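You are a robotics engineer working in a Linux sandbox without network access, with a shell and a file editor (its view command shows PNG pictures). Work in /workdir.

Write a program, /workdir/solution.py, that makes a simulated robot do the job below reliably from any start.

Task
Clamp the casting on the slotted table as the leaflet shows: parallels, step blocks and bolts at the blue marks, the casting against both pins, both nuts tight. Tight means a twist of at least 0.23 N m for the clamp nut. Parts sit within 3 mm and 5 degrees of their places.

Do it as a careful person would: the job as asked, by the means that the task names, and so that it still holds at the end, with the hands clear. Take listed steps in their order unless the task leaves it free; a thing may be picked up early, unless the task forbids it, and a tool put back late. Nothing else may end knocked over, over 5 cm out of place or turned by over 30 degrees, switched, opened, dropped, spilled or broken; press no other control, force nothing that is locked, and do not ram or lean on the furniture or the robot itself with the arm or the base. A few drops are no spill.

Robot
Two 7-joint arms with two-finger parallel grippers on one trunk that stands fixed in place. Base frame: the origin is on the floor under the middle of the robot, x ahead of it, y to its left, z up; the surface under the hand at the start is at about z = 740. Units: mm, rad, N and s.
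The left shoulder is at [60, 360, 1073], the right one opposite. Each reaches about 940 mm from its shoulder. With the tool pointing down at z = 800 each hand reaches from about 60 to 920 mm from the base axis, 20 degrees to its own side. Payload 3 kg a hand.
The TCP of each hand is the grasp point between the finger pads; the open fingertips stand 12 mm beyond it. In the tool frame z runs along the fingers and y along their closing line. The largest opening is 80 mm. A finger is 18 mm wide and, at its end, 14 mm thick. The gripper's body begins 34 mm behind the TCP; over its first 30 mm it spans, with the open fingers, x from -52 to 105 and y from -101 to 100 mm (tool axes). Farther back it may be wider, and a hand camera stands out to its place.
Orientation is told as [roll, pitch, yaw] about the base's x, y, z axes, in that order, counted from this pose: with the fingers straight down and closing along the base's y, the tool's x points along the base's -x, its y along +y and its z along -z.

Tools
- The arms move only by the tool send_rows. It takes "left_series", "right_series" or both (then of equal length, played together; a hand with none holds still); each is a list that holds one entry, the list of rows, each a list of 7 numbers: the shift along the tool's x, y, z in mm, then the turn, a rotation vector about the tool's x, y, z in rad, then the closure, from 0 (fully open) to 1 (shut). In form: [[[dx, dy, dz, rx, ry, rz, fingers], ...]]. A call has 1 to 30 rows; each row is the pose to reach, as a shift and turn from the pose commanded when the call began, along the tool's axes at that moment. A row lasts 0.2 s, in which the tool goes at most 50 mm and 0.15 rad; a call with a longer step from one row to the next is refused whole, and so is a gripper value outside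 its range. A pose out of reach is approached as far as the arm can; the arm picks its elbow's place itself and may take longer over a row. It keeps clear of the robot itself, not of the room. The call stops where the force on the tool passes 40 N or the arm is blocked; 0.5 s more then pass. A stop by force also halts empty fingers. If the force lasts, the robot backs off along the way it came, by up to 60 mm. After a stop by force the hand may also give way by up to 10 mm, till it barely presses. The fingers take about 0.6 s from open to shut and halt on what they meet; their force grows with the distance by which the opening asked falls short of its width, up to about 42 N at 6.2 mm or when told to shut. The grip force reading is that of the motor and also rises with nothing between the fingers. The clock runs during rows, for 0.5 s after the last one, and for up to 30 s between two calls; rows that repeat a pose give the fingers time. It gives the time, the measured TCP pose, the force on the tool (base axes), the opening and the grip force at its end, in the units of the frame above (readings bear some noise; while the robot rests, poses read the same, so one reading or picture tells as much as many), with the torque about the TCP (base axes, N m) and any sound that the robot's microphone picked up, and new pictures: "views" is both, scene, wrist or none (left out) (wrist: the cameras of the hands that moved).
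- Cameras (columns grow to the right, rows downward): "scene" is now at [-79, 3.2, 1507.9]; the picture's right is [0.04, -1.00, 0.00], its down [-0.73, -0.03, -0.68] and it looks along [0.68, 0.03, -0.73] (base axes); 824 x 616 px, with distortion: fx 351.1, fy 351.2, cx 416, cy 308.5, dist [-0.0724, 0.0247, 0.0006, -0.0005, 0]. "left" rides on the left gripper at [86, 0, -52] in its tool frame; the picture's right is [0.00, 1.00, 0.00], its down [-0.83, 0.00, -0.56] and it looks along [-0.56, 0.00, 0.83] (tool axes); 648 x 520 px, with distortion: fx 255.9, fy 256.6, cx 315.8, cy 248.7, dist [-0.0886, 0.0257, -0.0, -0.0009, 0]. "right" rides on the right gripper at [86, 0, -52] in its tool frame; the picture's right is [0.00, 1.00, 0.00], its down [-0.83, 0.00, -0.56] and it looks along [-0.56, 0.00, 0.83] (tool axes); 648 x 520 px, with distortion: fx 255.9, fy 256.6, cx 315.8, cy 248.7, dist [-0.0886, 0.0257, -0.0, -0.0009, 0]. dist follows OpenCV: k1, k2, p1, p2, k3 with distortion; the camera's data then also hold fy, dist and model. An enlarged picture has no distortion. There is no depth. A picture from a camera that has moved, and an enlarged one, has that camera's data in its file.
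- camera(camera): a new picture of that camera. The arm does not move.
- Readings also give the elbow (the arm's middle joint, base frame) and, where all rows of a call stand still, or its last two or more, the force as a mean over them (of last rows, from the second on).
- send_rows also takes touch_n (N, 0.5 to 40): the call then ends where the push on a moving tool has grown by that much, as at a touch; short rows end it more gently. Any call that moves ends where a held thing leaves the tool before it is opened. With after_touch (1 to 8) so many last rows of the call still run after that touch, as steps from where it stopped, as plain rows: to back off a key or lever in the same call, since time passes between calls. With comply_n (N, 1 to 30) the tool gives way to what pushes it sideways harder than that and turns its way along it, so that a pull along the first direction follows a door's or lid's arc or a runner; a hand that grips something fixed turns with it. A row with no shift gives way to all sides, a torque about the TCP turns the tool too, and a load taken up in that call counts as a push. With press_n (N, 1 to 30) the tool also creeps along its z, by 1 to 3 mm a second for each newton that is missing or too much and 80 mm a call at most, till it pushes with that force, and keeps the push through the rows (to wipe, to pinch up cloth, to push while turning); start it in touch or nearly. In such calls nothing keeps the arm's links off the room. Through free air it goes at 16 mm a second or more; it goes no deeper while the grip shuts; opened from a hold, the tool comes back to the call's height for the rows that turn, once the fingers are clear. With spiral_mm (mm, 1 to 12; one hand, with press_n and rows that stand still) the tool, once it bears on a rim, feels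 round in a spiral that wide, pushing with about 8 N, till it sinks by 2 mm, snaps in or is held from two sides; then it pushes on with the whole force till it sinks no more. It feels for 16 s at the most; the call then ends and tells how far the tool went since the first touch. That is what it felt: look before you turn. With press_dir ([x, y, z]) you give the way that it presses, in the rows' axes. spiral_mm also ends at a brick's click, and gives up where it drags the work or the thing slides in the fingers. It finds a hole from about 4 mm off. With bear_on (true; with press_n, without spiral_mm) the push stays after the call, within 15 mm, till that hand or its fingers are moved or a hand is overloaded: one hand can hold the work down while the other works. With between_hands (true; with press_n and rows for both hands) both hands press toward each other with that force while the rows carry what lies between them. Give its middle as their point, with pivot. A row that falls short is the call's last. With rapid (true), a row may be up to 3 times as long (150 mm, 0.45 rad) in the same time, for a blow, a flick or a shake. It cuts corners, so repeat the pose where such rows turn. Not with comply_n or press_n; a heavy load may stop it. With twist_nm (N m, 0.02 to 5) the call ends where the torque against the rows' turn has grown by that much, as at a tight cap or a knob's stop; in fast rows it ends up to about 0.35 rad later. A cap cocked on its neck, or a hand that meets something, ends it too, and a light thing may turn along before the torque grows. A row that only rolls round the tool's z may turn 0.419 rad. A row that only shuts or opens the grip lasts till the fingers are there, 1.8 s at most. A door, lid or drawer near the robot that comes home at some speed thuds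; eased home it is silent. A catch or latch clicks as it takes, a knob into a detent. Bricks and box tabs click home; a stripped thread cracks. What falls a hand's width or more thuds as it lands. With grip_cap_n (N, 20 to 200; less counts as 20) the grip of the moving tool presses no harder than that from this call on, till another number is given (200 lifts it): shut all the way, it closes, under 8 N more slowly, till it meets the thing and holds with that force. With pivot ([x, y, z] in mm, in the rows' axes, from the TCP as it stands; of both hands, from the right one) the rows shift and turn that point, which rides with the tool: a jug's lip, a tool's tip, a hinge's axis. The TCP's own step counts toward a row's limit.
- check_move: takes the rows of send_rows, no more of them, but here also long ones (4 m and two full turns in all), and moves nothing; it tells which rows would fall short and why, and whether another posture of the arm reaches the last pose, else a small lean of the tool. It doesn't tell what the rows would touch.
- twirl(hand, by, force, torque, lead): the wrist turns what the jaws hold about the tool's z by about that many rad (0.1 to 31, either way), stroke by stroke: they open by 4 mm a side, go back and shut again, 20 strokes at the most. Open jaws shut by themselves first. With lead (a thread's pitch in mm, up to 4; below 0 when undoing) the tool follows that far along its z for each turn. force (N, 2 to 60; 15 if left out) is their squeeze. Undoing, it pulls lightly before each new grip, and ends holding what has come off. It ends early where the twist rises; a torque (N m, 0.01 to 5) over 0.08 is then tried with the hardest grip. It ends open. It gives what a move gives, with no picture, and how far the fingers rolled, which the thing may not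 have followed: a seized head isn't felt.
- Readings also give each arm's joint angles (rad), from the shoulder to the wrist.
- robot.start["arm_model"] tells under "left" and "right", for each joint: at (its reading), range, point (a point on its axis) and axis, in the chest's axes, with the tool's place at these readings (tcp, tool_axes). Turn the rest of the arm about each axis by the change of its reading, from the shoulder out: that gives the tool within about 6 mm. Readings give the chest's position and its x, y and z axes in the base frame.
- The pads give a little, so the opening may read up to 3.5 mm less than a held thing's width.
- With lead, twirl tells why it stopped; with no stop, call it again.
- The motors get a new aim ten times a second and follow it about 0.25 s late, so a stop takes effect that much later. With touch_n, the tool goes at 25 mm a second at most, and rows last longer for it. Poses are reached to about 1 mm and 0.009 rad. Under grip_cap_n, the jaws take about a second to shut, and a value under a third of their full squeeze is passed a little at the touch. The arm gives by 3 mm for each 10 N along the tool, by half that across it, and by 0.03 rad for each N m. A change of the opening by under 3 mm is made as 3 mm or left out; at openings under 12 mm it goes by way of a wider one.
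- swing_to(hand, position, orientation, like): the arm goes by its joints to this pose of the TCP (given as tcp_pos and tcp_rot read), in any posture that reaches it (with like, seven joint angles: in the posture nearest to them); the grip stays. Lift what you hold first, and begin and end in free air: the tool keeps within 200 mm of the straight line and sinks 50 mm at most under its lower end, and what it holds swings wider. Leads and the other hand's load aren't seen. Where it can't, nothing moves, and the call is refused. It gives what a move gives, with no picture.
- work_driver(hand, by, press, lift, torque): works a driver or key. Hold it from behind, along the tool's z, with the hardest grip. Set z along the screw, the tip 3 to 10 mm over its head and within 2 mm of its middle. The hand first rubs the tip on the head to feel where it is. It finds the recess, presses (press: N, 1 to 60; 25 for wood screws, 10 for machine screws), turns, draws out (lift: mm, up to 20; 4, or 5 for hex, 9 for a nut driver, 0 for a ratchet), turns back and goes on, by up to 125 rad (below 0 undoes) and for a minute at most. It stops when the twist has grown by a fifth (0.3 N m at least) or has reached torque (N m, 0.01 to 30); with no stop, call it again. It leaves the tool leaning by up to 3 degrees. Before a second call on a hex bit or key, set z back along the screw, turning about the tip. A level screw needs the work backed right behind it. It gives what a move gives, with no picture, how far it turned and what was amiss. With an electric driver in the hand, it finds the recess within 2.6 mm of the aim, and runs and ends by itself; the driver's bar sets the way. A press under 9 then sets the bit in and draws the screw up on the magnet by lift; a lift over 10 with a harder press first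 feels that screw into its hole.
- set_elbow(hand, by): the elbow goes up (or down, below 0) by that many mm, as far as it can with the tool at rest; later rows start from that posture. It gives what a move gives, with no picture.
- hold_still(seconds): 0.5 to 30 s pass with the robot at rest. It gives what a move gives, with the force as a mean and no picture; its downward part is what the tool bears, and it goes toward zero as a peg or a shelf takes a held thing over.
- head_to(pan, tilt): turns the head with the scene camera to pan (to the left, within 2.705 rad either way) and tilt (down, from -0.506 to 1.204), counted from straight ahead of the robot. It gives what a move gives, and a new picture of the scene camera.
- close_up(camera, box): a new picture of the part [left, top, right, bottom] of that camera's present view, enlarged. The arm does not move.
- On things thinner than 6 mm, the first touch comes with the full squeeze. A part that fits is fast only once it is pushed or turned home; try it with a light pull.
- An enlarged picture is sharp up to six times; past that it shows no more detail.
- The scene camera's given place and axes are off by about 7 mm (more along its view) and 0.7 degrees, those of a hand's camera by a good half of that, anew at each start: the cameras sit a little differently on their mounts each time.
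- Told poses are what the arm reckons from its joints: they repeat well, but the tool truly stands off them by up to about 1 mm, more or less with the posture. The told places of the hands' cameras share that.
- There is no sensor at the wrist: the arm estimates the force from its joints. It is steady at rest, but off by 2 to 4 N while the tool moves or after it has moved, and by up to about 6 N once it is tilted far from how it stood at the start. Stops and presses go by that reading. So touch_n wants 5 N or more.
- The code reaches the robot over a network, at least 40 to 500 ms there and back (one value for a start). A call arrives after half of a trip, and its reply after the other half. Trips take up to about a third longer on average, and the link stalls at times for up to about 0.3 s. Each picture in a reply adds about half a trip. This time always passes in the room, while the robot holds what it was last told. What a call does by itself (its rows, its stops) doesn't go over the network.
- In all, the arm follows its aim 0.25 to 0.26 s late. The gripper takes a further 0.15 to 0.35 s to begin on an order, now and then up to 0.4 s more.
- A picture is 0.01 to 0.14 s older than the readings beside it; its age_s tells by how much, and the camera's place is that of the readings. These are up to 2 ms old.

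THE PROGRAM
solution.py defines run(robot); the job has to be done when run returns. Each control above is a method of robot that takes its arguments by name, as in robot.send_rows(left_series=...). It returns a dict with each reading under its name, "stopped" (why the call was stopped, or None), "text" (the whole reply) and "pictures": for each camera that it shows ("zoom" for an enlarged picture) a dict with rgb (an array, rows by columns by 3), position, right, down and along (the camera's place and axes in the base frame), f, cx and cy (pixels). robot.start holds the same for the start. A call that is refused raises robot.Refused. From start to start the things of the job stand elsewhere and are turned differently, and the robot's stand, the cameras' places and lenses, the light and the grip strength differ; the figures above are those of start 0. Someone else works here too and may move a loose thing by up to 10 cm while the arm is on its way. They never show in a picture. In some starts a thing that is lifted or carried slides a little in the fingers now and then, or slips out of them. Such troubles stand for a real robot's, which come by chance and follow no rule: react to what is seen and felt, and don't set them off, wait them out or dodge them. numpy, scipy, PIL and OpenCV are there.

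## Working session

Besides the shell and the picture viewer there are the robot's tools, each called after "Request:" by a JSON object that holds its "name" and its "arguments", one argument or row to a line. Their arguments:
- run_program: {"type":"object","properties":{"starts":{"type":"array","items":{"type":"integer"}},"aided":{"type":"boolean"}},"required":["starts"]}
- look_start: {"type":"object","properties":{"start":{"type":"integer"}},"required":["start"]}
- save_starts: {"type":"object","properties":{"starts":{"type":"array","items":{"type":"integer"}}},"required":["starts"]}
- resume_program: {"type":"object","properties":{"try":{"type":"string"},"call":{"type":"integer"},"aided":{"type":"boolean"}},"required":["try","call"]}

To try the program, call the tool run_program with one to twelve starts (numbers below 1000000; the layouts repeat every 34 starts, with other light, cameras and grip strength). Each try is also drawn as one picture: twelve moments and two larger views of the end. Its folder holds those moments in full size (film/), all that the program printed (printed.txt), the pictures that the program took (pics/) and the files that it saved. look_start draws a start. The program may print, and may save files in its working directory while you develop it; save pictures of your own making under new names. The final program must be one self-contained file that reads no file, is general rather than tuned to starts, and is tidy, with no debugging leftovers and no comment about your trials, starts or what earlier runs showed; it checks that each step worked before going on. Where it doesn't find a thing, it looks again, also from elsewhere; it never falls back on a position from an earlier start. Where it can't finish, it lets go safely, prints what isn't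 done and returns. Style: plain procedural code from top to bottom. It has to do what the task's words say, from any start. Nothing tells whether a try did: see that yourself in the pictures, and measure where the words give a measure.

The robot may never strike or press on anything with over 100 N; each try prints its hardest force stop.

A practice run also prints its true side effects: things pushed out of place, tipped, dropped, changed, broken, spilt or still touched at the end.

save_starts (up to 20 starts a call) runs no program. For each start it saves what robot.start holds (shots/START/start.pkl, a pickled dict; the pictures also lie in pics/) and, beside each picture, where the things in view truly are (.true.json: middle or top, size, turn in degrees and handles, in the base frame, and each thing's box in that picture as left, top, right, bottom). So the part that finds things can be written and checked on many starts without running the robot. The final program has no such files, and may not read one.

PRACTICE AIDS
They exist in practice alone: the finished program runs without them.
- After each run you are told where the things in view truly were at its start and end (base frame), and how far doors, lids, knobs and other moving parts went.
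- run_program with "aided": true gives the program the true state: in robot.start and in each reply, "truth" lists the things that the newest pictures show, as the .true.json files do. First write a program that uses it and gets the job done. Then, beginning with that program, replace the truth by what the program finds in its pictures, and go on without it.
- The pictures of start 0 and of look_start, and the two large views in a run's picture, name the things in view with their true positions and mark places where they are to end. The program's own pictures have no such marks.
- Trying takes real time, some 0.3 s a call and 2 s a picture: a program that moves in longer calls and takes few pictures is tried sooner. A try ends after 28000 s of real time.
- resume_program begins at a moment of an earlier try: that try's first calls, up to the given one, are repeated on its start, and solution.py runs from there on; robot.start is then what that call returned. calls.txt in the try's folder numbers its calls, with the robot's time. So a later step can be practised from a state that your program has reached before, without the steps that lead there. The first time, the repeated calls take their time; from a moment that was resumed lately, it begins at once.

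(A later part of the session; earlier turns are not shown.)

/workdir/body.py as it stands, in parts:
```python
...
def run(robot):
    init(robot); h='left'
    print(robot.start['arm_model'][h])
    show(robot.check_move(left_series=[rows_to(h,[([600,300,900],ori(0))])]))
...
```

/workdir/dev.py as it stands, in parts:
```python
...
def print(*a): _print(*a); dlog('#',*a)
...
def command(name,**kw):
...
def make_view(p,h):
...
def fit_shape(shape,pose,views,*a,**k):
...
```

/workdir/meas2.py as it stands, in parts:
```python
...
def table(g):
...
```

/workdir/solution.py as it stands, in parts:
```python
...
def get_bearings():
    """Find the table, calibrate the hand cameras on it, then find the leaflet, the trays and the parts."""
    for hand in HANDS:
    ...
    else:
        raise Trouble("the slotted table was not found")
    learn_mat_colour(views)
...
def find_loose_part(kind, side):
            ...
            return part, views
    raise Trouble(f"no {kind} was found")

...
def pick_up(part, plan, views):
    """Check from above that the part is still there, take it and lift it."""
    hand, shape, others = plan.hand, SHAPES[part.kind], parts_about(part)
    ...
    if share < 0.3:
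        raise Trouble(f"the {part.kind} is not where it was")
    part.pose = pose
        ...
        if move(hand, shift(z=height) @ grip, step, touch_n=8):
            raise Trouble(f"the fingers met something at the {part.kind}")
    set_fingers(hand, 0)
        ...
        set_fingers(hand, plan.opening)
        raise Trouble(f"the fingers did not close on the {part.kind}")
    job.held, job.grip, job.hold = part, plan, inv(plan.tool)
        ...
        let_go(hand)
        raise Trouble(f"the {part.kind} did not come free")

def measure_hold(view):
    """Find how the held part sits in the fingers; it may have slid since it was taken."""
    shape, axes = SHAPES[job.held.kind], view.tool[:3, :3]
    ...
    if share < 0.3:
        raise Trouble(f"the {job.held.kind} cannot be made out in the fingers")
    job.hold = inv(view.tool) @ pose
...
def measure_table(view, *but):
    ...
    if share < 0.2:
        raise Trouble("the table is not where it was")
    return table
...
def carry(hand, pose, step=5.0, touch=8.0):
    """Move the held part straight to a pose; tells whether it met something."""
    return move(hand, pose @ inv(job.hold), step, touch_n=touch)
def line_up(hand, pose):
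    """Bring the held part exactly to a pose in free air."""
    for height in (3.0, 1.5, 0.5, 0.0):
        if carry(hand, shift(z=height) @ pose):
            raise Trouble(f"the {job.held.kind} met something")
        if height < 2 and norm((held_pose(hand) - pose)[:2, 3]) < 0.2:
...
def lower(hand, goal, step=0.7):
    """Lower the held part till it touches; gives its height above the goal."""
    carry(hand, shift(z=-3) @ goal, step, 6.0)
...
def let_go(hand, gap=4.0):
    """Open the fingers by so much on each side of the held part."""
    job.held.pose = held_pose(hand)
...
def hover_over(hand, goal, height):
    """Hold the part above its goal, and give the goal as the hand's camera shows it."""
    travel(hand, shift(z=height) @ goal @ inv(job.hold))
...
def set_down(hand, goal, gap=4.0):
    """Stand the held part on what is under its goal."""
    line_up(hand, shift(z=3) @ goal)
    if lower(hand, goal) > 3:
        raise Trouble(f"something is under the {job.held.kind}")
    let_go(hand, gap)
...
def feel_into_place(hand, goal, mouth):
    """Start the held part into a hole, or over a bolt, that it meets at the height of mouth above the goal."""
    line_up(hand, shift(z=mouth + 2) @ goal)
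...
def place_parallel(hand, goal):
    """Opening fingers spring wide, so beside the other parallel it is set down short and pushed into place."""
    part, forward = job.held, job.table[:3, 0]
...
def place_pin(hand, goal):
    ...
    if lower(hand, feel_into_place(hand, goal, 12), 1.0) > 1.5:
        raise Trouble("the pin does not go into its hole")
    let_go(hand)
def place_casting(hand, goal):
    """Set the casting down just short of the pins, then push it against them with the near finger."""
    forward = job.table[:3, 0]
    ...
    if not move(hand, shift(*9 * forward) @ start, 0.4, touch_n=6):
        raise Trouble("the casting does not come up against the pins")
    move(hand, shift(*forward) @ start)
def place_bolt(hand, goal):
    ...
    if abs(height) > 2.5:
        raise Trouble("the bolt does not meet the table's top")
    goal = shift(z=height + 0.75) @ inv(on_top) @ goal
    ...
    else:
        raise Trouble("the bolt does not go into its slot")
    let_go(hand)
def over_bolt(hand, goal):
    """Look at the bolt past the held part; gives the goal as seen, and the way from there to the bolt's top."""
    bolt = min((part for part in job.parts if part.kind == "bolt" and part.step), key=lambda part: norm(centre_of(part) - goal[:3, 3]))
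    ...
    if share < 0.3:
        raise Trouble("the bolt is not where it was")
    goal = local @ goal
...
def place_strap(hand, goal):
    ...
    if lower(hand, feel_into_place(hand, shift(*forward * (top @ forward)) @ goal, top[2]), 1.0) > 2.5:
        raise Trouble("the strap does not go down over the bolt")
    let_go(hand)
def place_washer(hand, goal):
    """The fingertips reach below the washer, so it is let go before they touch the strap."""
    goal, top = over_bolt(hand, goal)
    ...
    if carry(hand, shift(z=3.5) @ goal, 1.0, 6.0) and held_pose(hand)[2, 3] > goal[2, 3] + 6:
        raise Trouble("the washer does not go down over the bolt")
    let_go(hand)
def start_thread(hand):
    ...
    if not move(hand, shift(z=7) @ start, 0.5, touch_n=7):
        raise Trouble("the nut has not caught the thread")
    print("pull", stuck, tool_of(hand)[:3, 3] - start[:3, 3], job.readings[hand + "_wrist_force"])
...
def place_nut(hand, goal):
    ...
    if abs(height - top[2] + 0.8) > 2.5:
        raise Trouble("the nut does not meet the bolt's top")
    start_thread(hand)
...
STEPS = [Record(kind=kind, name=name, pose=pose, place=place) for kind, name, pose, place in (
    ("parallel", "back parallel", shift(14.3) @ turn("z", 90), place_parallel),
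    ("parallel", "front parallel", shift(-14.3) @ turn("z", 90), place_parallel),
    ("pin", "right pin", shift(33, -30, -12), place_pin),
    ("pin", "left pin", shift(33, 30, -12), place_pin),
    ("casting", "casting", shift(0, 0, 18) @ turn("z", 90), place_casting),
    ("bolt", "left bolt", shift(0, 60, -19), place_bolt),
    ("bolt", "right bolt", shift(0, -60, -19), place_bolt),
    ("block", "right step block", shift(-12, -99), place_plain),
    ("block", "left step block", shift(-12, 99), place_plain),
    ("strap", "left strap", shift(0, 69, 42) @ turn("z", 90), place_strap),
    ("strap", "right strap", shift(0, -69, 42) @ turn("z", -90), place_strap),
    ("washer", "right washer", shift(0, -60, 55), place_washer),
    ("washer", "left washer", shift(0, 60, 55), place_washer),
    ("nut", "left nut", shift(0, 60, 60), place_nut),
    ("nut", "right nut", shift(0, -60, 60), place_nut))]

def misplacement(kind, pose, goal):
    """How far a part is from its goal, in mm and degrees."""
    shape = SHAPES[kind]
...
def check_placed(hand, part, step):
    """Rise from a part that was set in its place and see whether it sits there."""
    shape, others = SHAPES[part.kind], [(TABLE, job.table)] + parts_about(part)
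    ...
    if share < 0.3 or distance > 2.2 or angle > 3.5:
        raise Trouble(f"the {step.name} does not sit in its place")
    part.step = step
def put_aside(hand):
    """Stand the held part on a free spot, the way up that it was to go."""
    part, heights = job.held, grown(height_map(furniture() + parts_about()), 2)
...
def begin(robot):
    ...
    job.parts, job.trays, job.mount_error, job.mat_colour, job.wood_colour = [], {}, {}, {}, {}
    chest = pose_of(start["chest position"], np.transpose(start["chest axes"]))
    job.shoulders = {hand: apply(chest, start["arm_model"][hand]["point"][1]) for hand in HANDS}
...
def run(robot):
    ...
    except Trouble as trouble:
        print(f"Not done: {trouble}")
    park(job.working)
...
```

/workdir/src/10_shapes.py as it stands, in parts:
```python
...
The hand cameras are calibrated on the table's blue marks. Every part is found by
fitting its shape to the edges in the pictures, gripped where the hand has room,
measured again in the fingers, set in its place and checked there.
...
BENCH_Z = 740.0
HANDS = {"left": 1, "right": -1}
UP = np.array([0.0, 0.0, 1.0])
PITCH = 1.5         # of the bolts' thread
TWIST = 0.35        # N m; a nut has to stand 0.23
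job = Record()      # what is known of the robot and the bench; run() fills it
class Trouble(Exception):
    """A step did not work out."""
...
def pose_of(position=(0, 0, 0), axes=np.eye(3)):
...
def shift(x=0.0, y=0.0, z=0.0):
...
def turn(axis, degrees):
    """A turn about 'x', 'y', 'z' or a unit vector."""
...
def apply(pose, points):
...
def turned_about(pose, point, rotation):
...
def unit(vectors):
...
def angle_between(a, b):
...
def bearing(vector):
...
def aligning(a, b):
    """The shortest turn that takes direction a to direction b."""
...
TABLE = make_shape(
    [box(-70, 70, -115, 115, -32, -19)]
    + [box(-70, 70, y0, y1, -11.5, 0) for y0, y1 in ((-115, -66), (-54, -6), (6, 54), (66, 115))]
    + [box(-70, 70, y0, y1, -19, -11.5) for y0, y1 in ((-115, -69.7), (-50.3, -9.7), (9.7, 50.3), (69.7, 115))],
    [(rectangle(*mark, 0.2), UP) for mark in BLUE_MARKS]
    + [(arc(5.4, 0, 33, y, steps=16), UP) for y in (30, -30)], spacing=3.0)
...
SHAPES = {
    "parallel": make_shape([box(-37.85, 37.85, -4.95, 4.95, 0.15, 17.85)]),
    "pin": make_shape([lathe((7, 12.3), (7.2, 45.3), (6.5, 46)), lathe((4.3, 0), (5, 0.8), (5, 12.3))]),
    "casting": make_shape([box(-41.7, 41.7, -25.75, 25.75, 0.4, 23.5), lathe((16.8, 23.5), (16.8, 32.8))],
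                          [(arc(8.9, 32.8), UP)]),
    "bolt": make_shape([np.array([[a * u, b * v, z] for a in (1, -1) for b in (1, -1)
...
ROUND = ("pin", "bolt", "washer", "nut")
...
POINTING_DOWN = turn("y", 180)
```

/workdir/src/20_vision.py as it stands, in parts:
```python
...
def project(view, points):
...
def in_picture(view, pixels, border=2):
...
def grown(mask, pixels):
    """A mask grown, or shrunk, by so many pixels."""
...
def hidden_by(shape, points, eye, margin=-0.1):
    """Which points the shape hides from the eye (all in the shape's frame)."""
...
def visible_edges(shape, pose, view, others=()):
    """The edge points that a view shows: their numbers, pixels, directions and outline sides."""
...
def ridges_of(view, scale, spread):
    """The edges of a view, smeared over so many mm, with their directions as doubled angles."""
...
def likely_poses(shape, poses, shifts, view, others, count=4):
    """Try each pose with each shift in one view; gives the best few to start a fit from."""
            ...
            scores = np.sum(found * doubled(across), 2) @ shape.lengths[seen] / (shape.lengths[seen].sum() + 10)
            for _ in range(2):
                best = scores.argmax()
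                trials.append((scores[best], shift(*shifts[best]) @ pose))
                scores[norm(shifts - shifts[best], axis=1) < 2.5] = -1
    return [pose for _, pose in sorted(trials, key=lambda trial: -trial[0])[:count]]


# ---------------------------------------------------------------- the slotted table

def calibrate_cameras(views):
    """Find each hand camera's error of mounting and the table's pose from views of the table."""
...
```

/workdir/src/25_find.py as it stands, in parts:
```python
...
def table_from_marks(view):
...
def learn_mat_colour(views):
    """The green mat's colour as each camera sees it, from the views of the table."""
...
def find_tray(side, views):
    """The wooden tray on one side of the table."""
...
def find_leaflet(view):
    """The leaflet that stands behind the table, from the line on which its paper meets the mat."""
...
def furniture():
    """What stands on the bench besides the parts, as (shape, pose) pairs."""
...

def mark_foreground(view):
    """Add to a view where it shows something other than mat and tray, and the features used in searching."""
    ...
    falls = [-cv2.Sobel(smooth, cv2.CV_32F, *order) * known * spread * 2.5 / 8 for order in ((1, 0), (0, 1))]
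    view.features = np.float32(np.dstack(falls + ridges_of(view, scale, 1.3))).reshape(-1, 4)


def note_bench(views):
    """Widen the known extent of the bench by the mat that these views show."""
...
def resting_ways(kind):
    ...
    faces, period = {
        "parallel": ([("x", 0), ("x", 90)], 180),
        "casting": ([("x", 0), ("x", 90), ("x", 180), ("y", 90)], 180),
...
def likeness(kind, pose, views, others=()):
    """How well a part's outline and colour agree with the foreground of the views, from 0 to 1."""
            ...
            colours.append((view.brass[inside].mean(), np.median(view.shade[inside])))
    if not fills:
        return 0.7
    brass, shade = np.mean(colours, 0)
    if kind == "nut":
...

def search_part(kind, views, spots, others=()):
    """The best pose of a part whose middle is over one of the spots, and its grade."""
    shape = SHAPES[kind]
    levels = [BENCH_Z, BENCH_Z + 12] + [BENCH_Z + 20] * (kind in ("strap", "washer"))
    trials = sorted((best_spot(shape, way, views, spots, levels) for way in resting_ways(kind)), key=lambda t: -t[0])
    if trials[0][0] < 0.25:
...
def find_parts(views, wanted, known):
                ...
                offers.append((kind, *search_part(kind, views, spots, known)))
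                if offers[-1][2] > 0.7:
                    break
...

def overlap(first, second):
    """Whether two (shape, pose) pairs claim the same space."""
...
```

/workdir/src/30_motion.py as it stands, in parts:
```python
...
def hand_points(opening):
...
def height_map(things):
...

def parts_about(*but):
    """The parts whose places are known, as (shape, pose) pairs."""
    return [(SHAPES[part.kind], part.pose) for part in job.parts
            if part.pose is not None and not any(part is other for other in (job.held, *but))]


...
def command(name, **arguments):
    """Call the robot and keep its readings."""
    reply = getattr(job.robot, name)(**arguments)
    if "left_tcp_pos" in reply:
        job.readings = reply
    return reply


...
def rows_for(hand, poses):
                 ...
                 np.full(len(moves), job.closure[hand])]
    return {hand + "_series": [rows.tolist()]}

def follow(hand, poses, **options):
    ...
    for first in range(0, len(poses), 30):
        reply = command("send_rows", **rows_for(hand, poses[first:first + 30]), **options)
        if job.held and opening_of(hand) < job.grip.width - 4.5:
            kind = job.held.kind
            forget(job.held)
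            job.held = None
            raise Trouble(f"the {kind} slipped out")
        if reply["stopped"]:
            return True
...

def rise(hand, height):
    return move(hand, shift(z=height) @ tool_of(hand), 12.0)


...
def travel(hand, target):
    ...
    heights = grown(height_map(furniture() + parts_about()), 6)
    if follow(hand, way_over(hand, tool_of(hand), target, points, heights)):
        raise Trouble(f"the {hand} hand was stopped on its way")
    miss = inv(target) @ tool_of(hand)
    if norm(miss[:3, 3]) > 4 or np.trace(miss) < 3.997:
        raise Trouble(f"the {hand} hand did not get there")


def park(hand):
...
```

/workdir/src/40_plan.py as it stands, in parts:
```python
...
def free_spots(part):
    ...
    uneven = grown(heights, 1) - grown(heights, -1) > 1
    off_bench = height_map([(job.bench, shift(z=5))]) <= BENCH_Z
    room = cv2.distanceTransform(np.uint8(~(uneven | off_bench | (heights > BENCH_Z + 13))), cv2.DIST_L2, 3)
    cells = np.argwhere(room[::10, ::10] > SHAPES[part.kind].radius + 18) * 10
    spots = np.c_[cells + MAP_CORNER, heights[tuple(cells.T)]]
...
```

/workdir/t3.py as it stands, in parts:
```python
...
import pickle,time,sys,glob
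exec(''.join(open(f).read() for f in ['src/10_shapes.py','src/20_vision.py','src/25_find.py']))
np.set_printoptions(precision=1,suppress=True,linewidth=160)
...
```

```bash
cd /workdir && mkdir -p bak && cp -r src bak/src_017 && python3 - <<'E'
import re
def sub(f,a,b):
    s=open(f).read(); assert s.count(a)==1,(f,a,s.count(a)); open(f,'w').write(s.replace(a,b))
M='src/30_motion.py'
sub(M,'''    reply = getattr(job.robot, name)(**arguments)
    if "left''','''    try:
        reply = getattr(job.robot, name)(**arguments)
    except job.robot.Refused as refusal:
        raise Trouble(f"{name} was refused: {refusal}") from None
    if "left''')
sub(M,"[rows.tolist()]","[rows.round(5).tolist()]")
sub(M,'''        if job.held and opening_of(hand) < job.grip.width - 4.5:
            kind = job.held.kind
            forget(job.held)
            job.held = None
            raise Trouble(f"the {kind} slipped out")
''','''        if job.held and (opening_of(hand) < 3 or "left the tool" in str(reply["stopped"])):
            lost, job.held = job.held, None
            forget(lost)
            raise Trouble(f"the {lost.kind} slipped out")
''')
sub(M,'''def rise(hand, height):
    return move(hand, shift(z=height) @ tool_of(hand), 12.0)
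''','''def feel(hand, target, step, touch):
    """Go gently to a pose unless something is in the way; tells whether something is.

    The force reading jumps when the arm changes direction, so a touch counts only if it repeats.
    """
    stops = []
    while move(hand, target, step, touch_n=touch):
        stops.append(tool_of(hand)[:3, 3])
        if len(stops) > 3 or len(stops) > 1 and norm(stops[-1] - stops[-2]) < 1:
            return True
    return False


def roll(hand, angle, step, **options):
    """Roll the hand about its own axis, clockwise from above; tells whether something stopped it."""
    angles = np.linspace(0, angle, int(abs(angle) / step) + 2)[1:]
    return follow(hand, [tool_of(hand) @ turn("z", part) for part in angles], **options)


def rise(hand, height):
    move(hand, shift(z=height) @ tool_of(hand), 12.0)
''')
sub(M,'''def parts_about(*but):''','''def on_table(points, margin=0.0):
    """Whether points lie over the table's top."""
    offsets = (np.asarray(points)[..., :2] - job.table[:2, 3]) @ job.table[:2, :2]
    return np.all(abs(offsets) < np.array([70, 115]) + margin, -1)


def parts_about(*but):''')
sub(M,'''    return [(SHAPES[part.kind], part.pose) for part in job.parts
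            if part.pose is not None and not any(part is other for other in (job.held, *but))]
''','''    return [(SHAPES[part.kind], part.pose) for part in job.parts if not any(part is other for other in (job.held, *but))]


def table_and_parts(*but):
    return [(TABLE, job.table)] + parts_about(*but)
''')
sub(M,'''    if follow(hand, way_over(hand, tool_of(hand), target, points, heights)):
        raise Trouble(f"the {hand} hand was stopped on its way")
    miss = inv(target) @ tool_of(hand)
    if norm(miss[:3, 3]) > 4 or np.trace(miss) < 3.997:
        raise Trouble(f"the {hand} hand did not get there")
''','''    for _ in range(2):
        if follow(hand, way_over(hand, tool_of(hand), target, points, heights)):
            raise Trouble(f"the {hand} hand was stopped on its way")
        miss = inv(target) @ tool_of(hand)
        if norm(miss[:3, 3]) < 4 and np.trace(miss) > 3.997:
            return
    raise Trouble(f"the {hand} hand did not get there")
''')
P='src/40_plan.py'
sub(P,'''    off_bench = height_map([(job.bench, shift(z=5))]) <= BENCH_Z
    room = cv2.distanceTransform(np.uint8(~(uneven | off_bench | (heights > BENCH_Z + 13))), cv2.DIST_L2, 3)
''','''    bench = np.zeros(MAP_SIZE, np.uint8)
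    cv2.fillConvexPoly(bench, cv2.convexHull(np.int32(job.bench.corners[:, 1::-1] - MAP_CORNER[::-1])), 1)
    room = cv2.distanceTransform(bench * ~(uneven | (heights > BENCH_Z + 13)), cv2.DIST_L2, 3)
''')
F='src/25_find.py'
sub(F,'''    view.features = np.float32(np.dstack(falls + ridges_of(view, scale, 1.3))).reshape(-1, 4)
''','''    fresh = 1 - grown(known_edges(view), 2 * scale)
    view.features = np.float32(np.dstack(falls + [ridge * fresh for ridge in ridges_of(view, scale, 1.3)])).reshape(-1, 4)
''')
sub(F,'''def mark_foreground(view):''','''def known_edges(view):
    """The pixels on the edges of the table and of the parts that are in their places."""
    mask = np.zeros(view.size[::-1], np.uint8)
    things = table_and_parts(*loose_parts())
    for shape, pose in things:
        columns, rows = np.int32(visible_edges(shape, pose, view, in_the_way(view, things))[1].T)
        mask[rows, columns] = 1
    return mask


def mark_foreground(view):''')
sub(F,'''    if not fills:
        return 0.7
''','''    if not fills:
        return 0.85
''')
sub(F,'''def search_part(kind, views, spots, others=()):
    """The best pose of a part whose middle is over one of the spots, and its grade."""
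    shape = SHAPES[kind]
    levels = [BENCH_Z, BENCH_Z + 12] + [BENCH_Z + 20] * (kind in ("strap", "washer"))
''','''def resting_levels(kind, spots):
    """The heights on which a part may rest at these spots: mat, tray and holders, or the table and what is on it."""
    levels = []
    if not on_table(spots).all():
        levels += [0, 12] + [20] * (kind in ("strap", "washer"))
    if on_table(spots).mean() > 0.3:
        levels += [32, 50, 74, 87] + {"pin": [20], "bolt": [13], "nut": [99]}.get(kind, [])
    return BENCH_Z + np.array(levels)


def settled(kind, pose, view):
    """A pose rid of small errors of sight: level if it nearly is, and down on what it nearly rests on."""
    shape = SHAPES[kind]
    centre = apply(pose, shape.centre)
    upmost = max(np.vstack([pose[:3, :3].T, -pose[:3, :3].T]), key=lambda axis: axis[2])
    if angle_between(upmost, UP) < 4 and (kind != "bolt" or pose[2, 2] > 0.9):
        pose = turned_about(pose, centre, aligning(upmost, UP))
    drop = min(resting_levels(kind, centre[None]) + 0.1 - apply(pose, shape.corners)[:, 2].min(), key=abs)
    sight = centre - view.camera[:3, 3]
    return shift(*sight * drop / sight[2]) @ pose if abs(drop) < 2.5 else pose


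def search_part(kind, views, spots, others=()):
    """The best pose of a part whose middle is over one of the spots, and its grade."""
    shape, levels = SHAPES[kind], resting_levels(kind, spots)
''')
sub(F,'''                if offers[-1][2] > 0.7:''','''                if offers[-1][2] > 0.8:''')
sub(F,'''def overlap(first, second):''','''def find_on_table(kind, views):
    """The table has the colour of the parts, so on it they are found by their edges alone; gives a pose or None."""
    known, tile = table_and_parts(), np.mgrid[-24:24.1:3, -24:24.1:3, 0:1].reshape(3, -1).T
    offers = [search_part(kind, views, apply(job.table, tile + [x, y, 0])[:, :2], known)
              for x in (-48, 0, 48) for y in (-96, -48, 0, 48, 96)]
    for pose, grade in sorted(offers, key=lambda offer: -offer[1]):
        if grade > 0.45 and not any(overlap((SHAPES[kind], pose), thing) for thing in known):
            return pose, grade
    return None


def overlap(first, second):''')
E
grep -n "overlap" src/*.py
```

```text
src/25_find.py:284:            if grade > 0.3 and kind in wanted and not any(overlap((SHAPES[kind], pose), thing) for thing in known):
src/25_find.py:299:        if grade > 0.45 and not any(overlap((SHAPES[kind], pose), thing) for thing in known):
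src/25_find.py:304:def overlap(first, second):
```

```bash
cd /workdir && python3 - <<'E'
def sub(f,a,b):
    s=open(f).read(); assert s.count(a)==1,(f,a,s.count(a)); open(f,'w').write(s.replace(a,b))
sub('src/25_find.py','''    for pose, grade in sorted(offers, key=lambda offer: -offer[1]):
        if grade > 0.45 and not any(overlap((SHAPES[kind], pose), thing) for thing in known):
''','''    solids = [(shape, pose) for shape, pose in known if shape is not SHAPES["bolt"]]
    for pose, grade in sorted(offers, key=lambda offer: -offer[1]):
        if grade > 0.45 and not any(overlap((SHAPES[kind], pose), thing) for thing in solids):
''')
E
cat > src/50_job.py <<'E'


# ---------------------------------------------------------------- keeping track of the bench

def centre_of(part):
    return apply(part.pose, SHAPES[part.kind].centre)


def add_part(kind, pose, grade):
    job.parts.append(Record(kind=kind, pose=pose, grade=grade, step=None, tight=False))


def forget(part):
    job.parts = [other for other in job.parts if other is not part]


def loose_parts():
    return [part for part in job.parts if not part.step]


def missing_kinds():
    """A kind for each part that has not been seen for sure."""
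    sure = [part.kind for part in job.parts if part.step or part.grade > 0.55]
    return [kind for kind in SHAPES for _ in range(2 - (kind == "casting") - sure.count(kind))]


def in_full_view(part, view):
    points, eye = apply(part.pose, SHAPES[part.kind].points), view.camera[:3, 3]
    clear = in_picture(view, project(view, points))
    for shape, pose, margin in in_the_way(view, table_and_parts(part)):
        clear &= ~hidden_by(shape, apply(inv(pose), points), apply(inv(pose), eye), margin)
    return clear.mean() > 0.65


def take_stock(views, focus=None):
    """Bring the list of loose parts up to date with these views; a doubtful part may prove to be of another kind."""
    for view in views:
        mark_foreground(view)
    for part in loose_parts():
        if part is not focus and not all(in_full_view(part, view) for view in views):
            continue
        others = table_and_parts(part)
        pose, share = fit_shape(SHAPES[part.kind], part.pose, views, (3, 2, 1.5, 1, 1),
                                others=lambda view: in_the_way(view, others))
        offers = [(part.kind, pose, share * likeness(part.kind, pose, views, others))]
        kinds = [part.kind] * (part is focus) + missing_kinds() * (offers[0][2] < 0.75)
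        spots = centre_of(part)[:2] + np.mgrid[-15:15.1:2.5, -15:15.1:2.5].reshape(2, -1).T
        offers += [(kind, *search_part(kind, views, spots, others)) for kind in dict.fromkeys(kinds)]
        kind, pose, grade = max(offers, key=lambda offer: offer[2] + 0.05 * (offer[0] == part.kind))
        part.kind, part.pose, part.grade = kind, settled(kind, pose, views[-1]), grade
        if grade < 0.4:
            forget(part)
    for kind, pose, grade in find_parts(views, missing_kinds(), parts_about()):
        add_part(kind, settled(kind, pose, views[-1]), grade)


def survey(point, swing=0, hand=None, tray=False):
    """Take stock of a wide piece of the bench."""
    hand = hand or nearer_hand(point)
    views = look_at(hand, point, 440, 260, [(swing - 15 * HANDS[hand], 82), (swing + 20 * HANDS[hand], 58)])
    note_bench(views)
    if not tray or find_tray(hand, views):
        take_stock(views)


def survey_tray(hand, swing):
    survey(job.table[:3, 3] + [-15, 300 * HANDS[hand], -30], swing, hand, tray=True)


def get_bearings():
    """Find the table, calibrate the hand cameras on it, then find the leaflet, the trays and the parts."""
    for hand in HANDS:
        park(hand)
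    for pan, tilt in ((0.0, 0.82), (0.25, 0.9), (-0.25, 0.75)):
        table, score = table_from_marks(make_view(command("head_to", pan=pan, tilt=tilt)["pictures"]["scene"], "scene"))
        if score < 0.15:
            continue
        job.table = table
        views = [view for hand in HANDS
                 for view in look_at(hand, table[:3, 3], 250, 115, [(0, 45), (-55, 60), (55, 60)])]
        if calibrate_cameras(views):
            break
    else:
        raise Trouble("the slotted table was not found")
    learn_mat_colour(views)
    for hand in reversed(HANDS):
        if job.leaflet is None:
            find_leaflet(look_at(hand, job.table[:3, 3] + [230, 0, -32], 520, 300, [(0, 55)])[0])
        for swing in (0, 35, -35):
            if hand not in job.trays:
                survey_tray(hand, swing)


def nearer_hand(point):
    return min(HANDS, key=lambda hand: norm(point - job.shoulders[hand]) - 60 * (hand == job.working))


def look_closely(part):
    hand = nearer_hand(centre_of(part))
    return look_at(hand, centre_of(part), 210, 85, [(40 * HANDS[hand], 52), (-30 * HANDS[hand], 66)])


def search_bench(side):
    """Look over the bench piece by piece, beginning on one side and then from other directions; yields after each."""
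    near, far = sorted(HANDS, key=lambda hand: -side * HANDS[hand])
    middle = job.table[:3, 3] - [0, 0, 30]
    for swing in (0, 50, -50):
        yield survey_tray(near, swing)
        yield survey(middle + [-100, 0, 0], swing)
        yield survey_tray(far, swing)
        yield inspect_table(swing)
        for x, y in ((120, 0), (0, 550 * side), (0, -550 * side), (-220, 250 * side), (-220, -250 * side)):
            yield survey(middle + [x, y, 0], swing)


def find_loose_part(kind, side):
    """A part of this kind, seen from close by: one that lies on the table, or else one from this side of it."""
    looks = search_bench(side)
    for _ in range(40):
        offers = [part for part in loose_parts() if part.kind == kind]
        if not offers:
            if next(looks, "no more"):
                break
            continue
        part = max(offers, key=lambda part: on_table(centre_of(part)) + min(part.grade, 0.6)
                   + 0.1 * np.tanh(side * (part.pose[1, 3] - job.table[1, 3]) / 200))
        point = centre_of(part)
        take_stock(look_closely(part), part)
        for part in loose_parts():
            if part.kind == kind and norm(centre_of(part) - point) < 20:
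                return part
    raise Trouble(f"no {kind} was found")


# ---------------------------------------------------------------- taking and setting down

def in_slot(part):
    return part.kind == "bolt" and on_table(part.pose[:3, 3]) and part.pose[2, 2] > 0.95 and part.pose[2, 3] < job.table[2, 3] - 10


def pick_up(part, plan):
    """Check from above that the part is still there, take it and lift it."""
    hand, shape, others = plan.hand, SHAPES[part.kind], table_and_parts(part)
    set_fingers(hand, plan.opening)
    travel(hand, shift(z=45) @ part.pose @ plan.tool)
    view = picture_of(hand, centre_of(part), shape.radius + 20)
    pose, share = fit_shape(shape, part.pose, [view], (2, 1.5, 1, 1), (1, 1, 0.5, 1, 1, 1.5),
                            others=lambda view: in_the_way(view, others))
    if share < 0.35:
        raise Trouble(f"the {part.kind} is not where it was")
    part.pose = settled(part.kind, pose, view)
    for height, step in ((24, 10), (12, 4), (0, 2.5)):
        if feel(hand, shift(z=height) @ part.pose @ plan.tool, step, 8):
            raise Trouble(f"the fingers met something at the {part.kind}")
    set_fingers(hand, 0)
    if not -3.8 < opening_of(hand) - plan.width < 1.5:
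        set_fingers(hand, plan.opening)
        raise Trouble(f"the fingers did not close on the {part.kind}")
    job.held, job.grip, job.hold = part, plan, inv(plan.tool)
    if not in_slot(part) and feel(hand, shift(z=25) @ tool_of(hand), 3.0, 15):
        let_go(hand)
        raise Trouble(f"the {part.kind} did not come free")


def measure_hold(view):
    """Find how the held part sits in the fingers; it may have slid since it was taken."""
    shape, axes = SHAPES[job.held.kind], view.tool[:3, :3]
    tilted = [view.tool @ turn("y", tilt) @ job.hold for tilt in np.arange(-30, 30.1, 2)]
    slides = np.mgrid[-12:12.1:0.8, -0.8:0.9:0.8, -8:16.1:0.8].reshape(3, -1).T @ axes.T
    fingers = in_the_way(view, margin=0.3)
    starts = [view.tool @ job.hold] + likely_poses(shape, tilted, slides, view, fingers, 8)
    fits = [fit_shape(shape, start, [view], reaches, (0.7, 0.5, 0.7, 0.5, 1.5, 0.5), axes, lambda _: fingers)
            for start in starts for reaches in ((1.2, 1, 0.7, 0.5), (3, 2, 1.2, 0.7, 0.5))]
    pose, share = max(fits, key=lambda fit: fit[1] - np.minimum(misplacement(job.held.kind, fit[0], starts[0]), 4)
                      @ [0.008, 0.005])
    if share < 0.4:
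        raise Trouble(f"the {job.held.kind} cannot be made out in the fingers")
    job.hold = inv(view.tool) @ pose
    view.load = [(shape, pose)]
    return share


def measure_table(views):
    """The motion that takes the table from where it is reckoned to be to where these views show it."""
    others = parts_about()
    table, share = fit_shape(TABLE, job.table, views, (2.5, 2, 1.5, 1, 0.7), (1.5, 1.5, 1, 0.3, 0.3, 0.5),
                             others=lambda view: in_the_way(view, others))
    if share < 0.35:
        raise Trouble("the table is not where it was")
    return table @ inv(job.table)


def held_pose(hand):
    return tool_of(hand) @ job.hold


def carry(hand, pose, step=5.0, touch=8.0):
    """Move the held part straight to a pose; tells whether it met something."""
    return feel(hand, pose @ inv(job.hold), step, touch)


def line_up(hand, pose):
    """Bring the held part exactly to a pose in free air."""
    for height in (3.0, 1.5, 0.5, 0.0):
        if carry(hand, shift(z=height) @ pose):
            raise Trouble(f"the {job.held.kind} met something")
        if height < 2 and norm((held_pose(hand) - pose)[:2, 3]) < 0.2:
            break


def lower(hand, goal, step=0.7):
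    """Lower the held part till it touches; gives its height above the goal."""
    carry(hand, shift(z=-6) @ goal, step, 6.0)
    return held_pose(hand)[2, 3] - goal[2, 3]


def let_go(hand, gap=4.0):
    """Open the fingers by so much on each side of the held part."""
    job.held.pose = held_pose(hand)
    job.held = None
    set_fingers(hand, job.grip.width + 2 * gap)


def hover_over(hand, goal, height):
    """Hold the part above its goal, and give the goal as the hand's camera shows it."""
    travel(hand, shift(z=height) @ goal @ inv(job.hold))
    view = picture_of(hand, apply(goal, SHAPES[job.held.kind].centre) + [0, 0, height / 2], 55)
    measure_hold(view)
    return measure_table([view]) @ goal, view


def set_down(hand, goal, gap=4.0):
    """Stand the held part on what is under its goal."""
    line_up(hand, shift(z=3) @ goal)
    if lower(hand, goal) > 3:
        raise Trouble(f"something is under the {job.held.kind}")
    let_go(hand, gap)


def stop_over(part):
    """Take a part to a free spot, where it is out of the way and nearer to upright."""
    plan = plan_stopover(part)
    pick_up(part, plan)
    travel(plan.hand, shift(z=20) @ plan.goal @ inv(job.hold))
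    measure_hold(picture_of(plan.hand, apply(held_pose(plan.hand), SHAPES[part.kind].centre), 50))
    set_down(plan.hand, plan.goal)
    rise(plan.hand, 45)


def put_aside(hand):
    """Stand the held part on a free spot, the way up that it was to go."""
    part, heights = job.held, grown(height_map(furniture() + parts_about()), 2)
    attitude = pose_of(axes=job.grip.goal[:3, :3])
    foot = apply(attitude, SHAPES[part.kind].corners)[:, 2].min()
    goals = [shift(*spot) @ turn("z", yaw) @ shift(z=-foot) @ attitude for spot in free_spots(part) for yaw in range(0, 360, 30)]
    for goal in sorted(goals, key=lambda goal: strain(hand, goal @ inv(job.hold))):
        tool = goal @ inv(job.hold)
        if headroom(heights, apply(tool, hand_points(job.grip.width + 19))) > -8 and within_reach(hand, [tool]):
            travel(hand, shift(z=35) @ tool)
            break
    lower(hand, shift(z=-200) @ held_pose(hand), 2.0)
    let_go(hand)


# ---------------------------------------------------------------- seeing whether parts sit in their places

def misplacement(kind, pose, goal):
    """How far a part is from its goal, in mm and degrees."""
    shape = SHAPES[kind]
    poses = np.array(lookalikes(kind, pose))
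    turns = angle_between(poses[:, :3, 2], goal[:3, 2])
    if kind not in ROUND:
        turns = np.maximum(turns, angle_between(poses[:, :3, 0], goal[:3, 0]))
    return norm(apply(pose, shape.centre) - apply(goal, shape.centre)), turns.min()


def sits_in_place(part, step, views, slack=0.0):
    """Measure a part near a step's place against the table as the same views show it, and judge it."""
    shape, others, local = SHAPES[part.kind], table_and_parts(part), measure_table(views)
    seated = min(lookalikes(part.kind, local @ job.table @ step.pose), key=lambda pose: norm(pose - part.pose))
    turned = [turned_about(seated, apply(seated, shape.centre), turn("z", yaw))
              for yaw in ([0] if part.kind in ROUND else range(-12, 13, 3))]
    shifts = np.mgrid[-12:12.1, -12:12.1, 0:1].reshape(3, -1).T
    starts = [seated] + likely_poses(shape, turned, shifts, views[0], in_the_way(views[0], others), 3)
    fits = [fit_shape(shape, start, views, reaches, (2, 2, 0.2, 0.3, 0.3, 3), others=lambda view: in_the_way(view, others))
            for start in starts for reaches in ((3, 2, 1.5, 1, 0.7), (1, 1, 0.7))]
    pose, share = max(fits, key=lambda fit: fit[1] - 0.015 * min(misplacement(part.kind, fit[0], seated)[0], 5))
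    if share < 0.4:
        return False
    part.pose = inv(local) @ pose
    distance, angle = misplacement(part.kind, pose, seated)
    return distance < LIMITS.get(part.kind, 2.2) + slack and angle < 3.2 + 2 * slack


def check_placed(hand, part, step):
    """Rise from a part that was set in its place and see whether it sits there."""
    rise(hand, 45)
    return sits_in_place(part, step, [picture_of(hand, centre_of(part), 60)])


def lying_on(step):
    """The parts that have to come off, the topmost last, before a step can be done again."""
    above = [part for part in job.parts if part.step and part.kind == NEXT_LAYER.get(step.kind)
             and part.step.pose[1, 3] * step.pose[1, 3] >= 0]
    return above + [higher for part in above for higher in lying_on(part.step)]


def inspect_table(swing=0):
    """Look the table over: has it moved, has a part left its place, has a lost one fallen on it?"""
    views = look_at(job.working, job.table[:3, 3] + 20 * UP, 270, 135, [(swing - 35, 55), (swing + 35, 55)])
    placed = [part for part in job.parts if part.step]
    others = parts_about()
    table, share = max((fit_shape(TABLE, start, views, reaches, (8, 8, 0.01, 0.01, 0.01, 3), others=lambda view: in_the_way(view, others))
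                        for start in (job.table, table_from_marks(views[0])[0])
                        for reaches in ((2, 1.5, 1), (10, 6, 4, 2, 1.5, 1))), key=lambda fit: fit[1])
    if share > 0.4:
        for part in placed:
            part.pose = table @ inv(job.table) @ part.pose
        job.table = table
    for part in placed:
        above = lying_on(part.step)
        if above and part.kind not in ("casting", "block", "strap"):
            continue
        if not (sits_in_place(part, part.step, views, 0.5) or sits_in_place(part, part.step, look_closely(part), 0.5)):
            print(f"The {part.step.name} seems to be out of its place.")
            if all(other.kind != "nut" for other in [part] + above):
                part.step, part.grade = None, 0.5
    take_stock(views)
    for kind in missing_kinds():
        if found := find_on_table(kind, views):
            add_part(kind, *found)


# ---------------------------------------------------------------- putting each kind of part in its place

def feel_into_place(hand, goal, mouth):
    """Start the held part into a hole, or over a bolt, that it meets at the height of mouth above the goal."""
    line_up(hand, shift(z=mouth + 2) @ goal)
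    if carry(hand, shift(z=mouth - 5) @ goal, 0.5, 6.0):
        down = -tool_of(hand)[2, :3]
        command("send_rows", **rows_for(hand, [tool_of(hand)] * 5), press_n=8, spiral_mm=2.5, press_dir=down.tolist())
        goal = shift(*(held_pose(hand) - goal)[:2, 3]) @ goal
    return goal


def place_block(hand, goal, step):
    set_down(hand, hover_over(hand, goal, 14)[0])


def place_parallel(hand, goal, step):
    """Opening fingers spring wide, so beside the other parallel it is set down short and pushed into place."""
    part, inward = job.held, -job.table[:3, 0] * np.sign(step.pose[0, 3])
    goal, _ = hover_over(hand, goal, 14)
    if job.grip.width > 12 or not any(other.step for other in job.parts):
        return set_down(hand, goal)
    set_down(hand, shift(*-8 * inward) @ goal, 2.0)
    distance = (goal - part.pose)[:3, 3] @ inward
    gap = (opening_of(hand) - 10) / 2
    start = tool_of(hand)
    for reach in (distance - 1, distance + gap, distance):
        feel(hand, shift(*reach * inward) @ start, 1.0, 8)
    part.pose = shift(*distance * inward) @ part.pose


def place_pin(hand, goal, step):
    goal, _ = hover_over(hand, goal, 26)
    if lower(hand, feel_into_place(hand, goal, 12), 1.0) > 2.5:
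        raise Trouble("the pin does not go into its hole")
    let_go(hand)


def place_casting(hand, goal, step):
    """Set the casting down just short of the pins, then push it against them with the near finger."""
    forward = job.table[:3, 0]
    set_down(hand, shift(*-1.2 * forward) @ hover_over(hand, goal, 24)[0])
    start = tool_of(hand)
    if not feel(hand, shift(*14 * forward) @ start, 0.5, 6):
        raise Trouble("the casting does not come up against the pins")
    move(hand, shift(*forward) @ start)


def enter_slot(hand, goal, step):
    """Feel the table's top with the held bolt's head, then slide the head into the slot from the front."""
    forward, outward = job.table[:3, 0], job.table[:3, 1] * np.sign(step.pose[1, 3])
    on_top = shift(*(-55 * forward + 22 * outward + 19 * UP))
    goal, _ = hover_over(hand, on_top @ goal, 12)
    line_up(hand, shift(z=2.5) @ goal)
    height = lower(hand, goal, 0.4)
    if abs(height) > 2.5:
        raise Trouble("the bolt does not meet the table's top")
    goal = shift(z=height + 0.75) @ inv(on_top) @ goal
    mouth = shift(*-84 * forward) @ goal
    rise(hand, 6)
    carry(hand, shift(z=25) @ mouth)
    for side, up in ((0, 0), (0, 0.5), (0, -0.5), (0.6, 0), (-0.6, 0)):
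        offset = shift(*(side * outward + up * UP))
        line_up(hand, offset @ mouth)
        if not carry(hand, shift(*18 * forward) @ offset @ mouth, 1.0, 7.0) and not carry(hand, offset @ goal, 3.0, 14.0):
            return
        carry(hand, offset @ mouth, 3.0, 20.0)
    raise Trouble("the bolt does not go into its slot")


def place_bolt(hand, goal, step):
    """Bring the bolt into its slot, and slide it on till it is seen at its mark."""
    bolt, forward = job.held, job.table[:3, 0]
    if not in_slot(bolt):
        enter_slot(hand, goal, step)
        bolt.pose = goal
    for last in (False, False, True):
        miss = (goal - bolt.pose)[:3, 3] @ forward
        carry(hand, shift(*miss * forward) @ held_pose(hand), 2.0, 14.0)
        grip = tool_of(hand)
        let_go(hand)
        if last or not check_placed(hand, bolt, step) and not in_slot(bolt) or abs((goal - bolt.pose)[:3, 3] @ forward) < 0.9:
            return
        if feel(hand, grip, 5.0, 8):
            raise Trouble("the fingers met something at the bolt")
        set_fingers(hand, 0)
        job.held = bolt


def over_bolt(hand, goal):
    """Look at the bolt past the held part; gives the goal as seen, and the way from there to the bolt's top."""
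    bolt = min((part for part in job.parts if part.kind == "bolt" and part.step), key=lambda part: norm(centre_of(part) - goal[:3, 3]))
    mouth = apply(bolt.pose, [0, 0, 87])[2] - goal[2, 3]
    tool = goal @ inv(job.hold)
    overhang = np.max((apply(goal, SHAPES[job.held.kind].corners) - centre_of(bolt)) @ tool[:3, 0])
    aside = shift(*-unit(tool[:3, 0] * [1, 1, 0]) * max(0.0, overhang - 10))
    seen, view = hover_over(hand, aside @ goal, mouth + 14)
    local = seen @ inv(aside @ goal)
    others = table_and_parts(bolt)
    pose, share = fit_shape(SHAPES["bolt"], local @ bolt.pose, [view], (3, 2, 1.5, 1, 0.7, 0.5), (1.5, 0.7, 0.1, 0.3, 0.3, 0.1),
                            job.table[:3, :3], lambda view: in_the_way(view, others))
    if share < 0.25:
        raise Trouble("the bolt is not where it was")
    goal = local @ goal
    return goal, np.r_[(apply(pose, [0, 0, 87]) - goal[:3, 3])[:2], mouth]


def place_strap(hand, goal, step):
    goal, top = over_bolt(hand, goal)
    forward = job.table[:3, 0]
    if lower(hand, feel_into_place(hand, shift(*forward * (top @ forward)) @ goal, top[2]), 1.0) > 2.5:
        raise Trouble("the strap does not go down over the bolt")
    let_go(hand)


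def place_washer(hand, goal, step):
    """The fingertips reach below the washer, so it is let go before they touch the strap."""
    goal, top = over_bolt(hand, goal)
    goal = feel_into_place(hand, shift(*top[:2]) @ goal, top[2])
    if carry(hand, shift(z=3.5) @ goal, 1.0, 6.0) and held_pose(hand)[2, 3] > goal[2, 3] + 6:
        raise Trouble("the washer does not go down over the bolt")
    let_go(hand)


def place_nut(hand, goal, step):
    """Set the nut on its bolt, turn it back a little, then forward, and try it with a light pull."""
    goal, top = over_bolt(hand, goal)
    line_up(hand, shift(*top + 2 * UP) @ goal)
    if abs(lower(hand, shift(*top) @ goal, 0.5) + 0.8) > 2.5:
        raise Trouble("the nut does not meet the bolt's top")
    start, axis = tool_of(hand), held_pose(hand)[:3, 3]
    follow(hand, [turned_about(start, axis, turn("z", angle)) for angle in range(6, 61, 6)])
    follow(hand, [shift(z=-PITCH * angle / 360) @ turned_about(start, axis, turn("z", 60 - angle))
                  for angle in range(6, 181, 6)], twist_nm=0.7)
    start = tool_of(hand)
    if not feel(hand, shift(z=9) @ start, 0.5, 7):
        raise Trouble("the nut has not caught the thread")
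    move(hand, start)
    nut = job.held
    let_go(hand)
    nut.pose = shift(*top[:2]) @ goal


def stroke(hand, start, angle, step, twist):
    """Grip the nut anew and turn it by an angle; tells whether the twist grew by so much on the way.

    The open hand makes the first degrees, so that the wrist's own friction does not count as twist.
    """
    move(hand, start @ turn("z", -5))
    move(hand, start)
    set_fingers(hand, 0)
    if not 24 < opening_of(hand) < 30:
        raise Trouble("the nut is not on its bolt")
    stopped = roll(hand, angle, step, twist_nm=twist)
    set_fingers(hand, 38)
    roll(hand, -angle_between(tool_of(hand)[:3, 0], start[:3, 0]), 22)
    return stopped


def tighten(nut):
    """Run a nut down, stroke by stroke, till it stands the twist that is asked."""
    hand, point = job.working, nut.pose[:3, 3] + 18 * UP
    start = shift(*point) @ turn("z", bearing(point - job.shoulders[hand]) - 45 * HANDS[hand] + 85) @ POINTING_DOWN
    set_fingers(hand, 38)
    if norm(tool_of(hand)[:3, 3] - point) > 15:
        travel(hand, shift(z=25) @ start)
    for _ in range(24):
        if stroke(hand, start, 170, 15, TWIST) and all(stroke(hand, start, 45, 1.5, TWIST) for _ in range(2)):
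            nut.tight = True
            break
    if not check_placed(hand, nut, nut.step):
        print(f"The {nut.step.name} seems to be out of its place.")
    park(hand)
    if not nut.tight:
        raise Trouble("the nut does not get tight")


# ---------------------------------------------------------------- the job

# The leaflet's steps: a kind of part, its place on the table, and how it gets there.
STEPS = [Record(kind=kind, name=name, pose=pose, place=place) for kind, name, pose, place in (
    ("parallel", "back parallel", shift(14.3) @ turn("z", 90), place_parallel),
    ("parallel", "front parallel", shift(-14.3) @ turn("z", 90), place_parallel),
    ("pin", "right pin", shift(33, -30, -12), place_pin),
    ("pin", "left pin", shift(33, 30, -12), place_pin),
    ("casting", "casting", shift(0, 0, 18) @ turn("z", 90), place_casting),
    ("bolt", "left bolt", shift(0, 60, -19), place_bolt),
    ("bolt", "right bolt", shift(0, -60, -19), place_bolt),
    ("block", "right step block", shift(-12, -99), place_block),
    ("block", "left step block", shift(-12, 99), place_block),
    ("strap", "left strap", shift(0, 69, 42) @ turn("z", 90), place_strap),
    ("strap", "right strap", shift(0, -69, 42) @ turn("z", -90), place_strap),
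    ("washer", "right washer", shift(0, -60, 55), place_washer),
    ("washer", "left washer", shift(0, 60, 55), place_washer),
    ("nut", "left nut", shift(0, 60, 60), place_nut),
    ("nut", "right nut", shift(0, -60, 60), place_nut))]
NEXT_LAYER = {"parallel": "casting", "pin": "casting", "casting": "strap", "bolt": "strap", "block": "strap",
              "strap": "washer", "washer": "nut"}
LIMITS = {"washer": 3.0, "nut": 3.0}        # these can only sit where their bolt is


def do_step(step):
    """Bring a part to a step's place; one that lies badly is first put down in a better way."""
    part = find_loose_part(step.kind, np.sign(step.pose[1, 3]) or -1)
    goal = job.table @ step.pose
    if step.kind not in ("nut", "casting") and max(misplacement(part.kind, part.pose, goal)) < 4:
        if sits_in_place(part, step, look_closely(part)):
            part.step = step
            return
    spare = shift(z=2.5 * (step.kind == "washer"))
    plan = plan_move(part, lookalikes(step.kind, spare @ goal), final=True)
    if plan is None:
        return stop_over(part)
    pick_up(part, plan)
    step.place(plan.hand, inv(spare) @ plan.goal, step)
    if step.kind != "nut":
        if not check_placed(plan.hand, part, step):
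            raise Trouble(f"the {step.name} does not sit in its place")
        part.step = step
        park(plan.hand)
    part.step = step


def steps_left():
    return [step for step in STEPS if not any(part.step is step for part in job.parts)]


def slack_nuts():
    return [part for part in job.parts if part.kind == "nut" and part.step and not part.tight]


def go_on():
    """Do the next thing: tighten a nut, clear what is in the next step's way, or take that step."""
    if slack_nuts():
        return tighten(slack_nuts()[0])
    step = steps_left()[0]
    for part in lying_on(step):
        part.step, part.grade = None, 0.6
    strays = [part for part in loose_parts() if on_table(centre_of(part))]
    if [part.kind for part in strays] in ([], [step.kind]):
        return do_step(step)
    part = max(strays, key=lambda part: centre_of(part)[2] - 100 * in_slot(part))
    take_stock(look_closely(part), part)
    if any(part is other for other in job.parts):
        stop_over(part)


def release():
    """Put down what the working hand holds, and get it clear."""
    hand = job.working
    if job.held and not feel(hand, shift(z=30) @ tool_of(hand), 3.0, 15):
        put_aside(hand)
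    elif job.held:
        let_go(hand)
    rise(hand, 45)


def work():
    """Go through the steps. After a mishap, see how things lie now and carry on from there."""
    mishap, inspected = None, False
    for _ in range(70):
        try:
            if mishap is not None:
                release()
                survey(np.r_[np.clip(mishap[:2], (450, -500), (800, 500)), BENCH_Z])
                inspect_table()
                mishap = None
            elif steps_left() or slack_nuts():
                go_on()
                inspected = False
            elif inspected:
                return
            else:
                inspect_table()
                inspected = True
        except Trouble as trouble:
            print(f"Mishap: {trouble}.")
            mishap = tool_of(job.working)[:3, 3]
    raise Trouble("too many mishaps")


def begin(robot):
    start = robot.start
    job.robot, job.readings, job.working = robot, start, "right"
    job.closure = {hand: 0.0 for hand in HANDS}
    job.table = job.leaflet = job.bench = job.held = None
    job.parts, job.trays, job.mount_error, job.mat_colour, job.wood_colour = [], {}, {}, {}, {}
    chest = pose_of(start["chest position"], np.transpose(start["chest axes"]))
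    job.shoulders = {hand: apply(chest, start["arm_model"][hand]["point"][1]) for hand in HANDS}
    job.mounts = {hand: inv(tool_of(hand)) @ make_view(start["pictures"][hand], hand).told for hand in HANDS}


def run(robot):
    begin(robot)
    for stage in (get_bearings, work, release, lambda: park(job.working)):
        try:
            stage()
        except Trouble as trouble:
            print(f"Giving up: {trouble}.")
    undone = [f"the {step.name} is not in its place" for step in steps_left()]
    undone += [f"the {nut.step.name} is not tight" for nut in slack_nuts()]
    print("Not done: " + "; ".join(undone) if undone else "The casting is clamped.")
E
```

```text
(no output)
```

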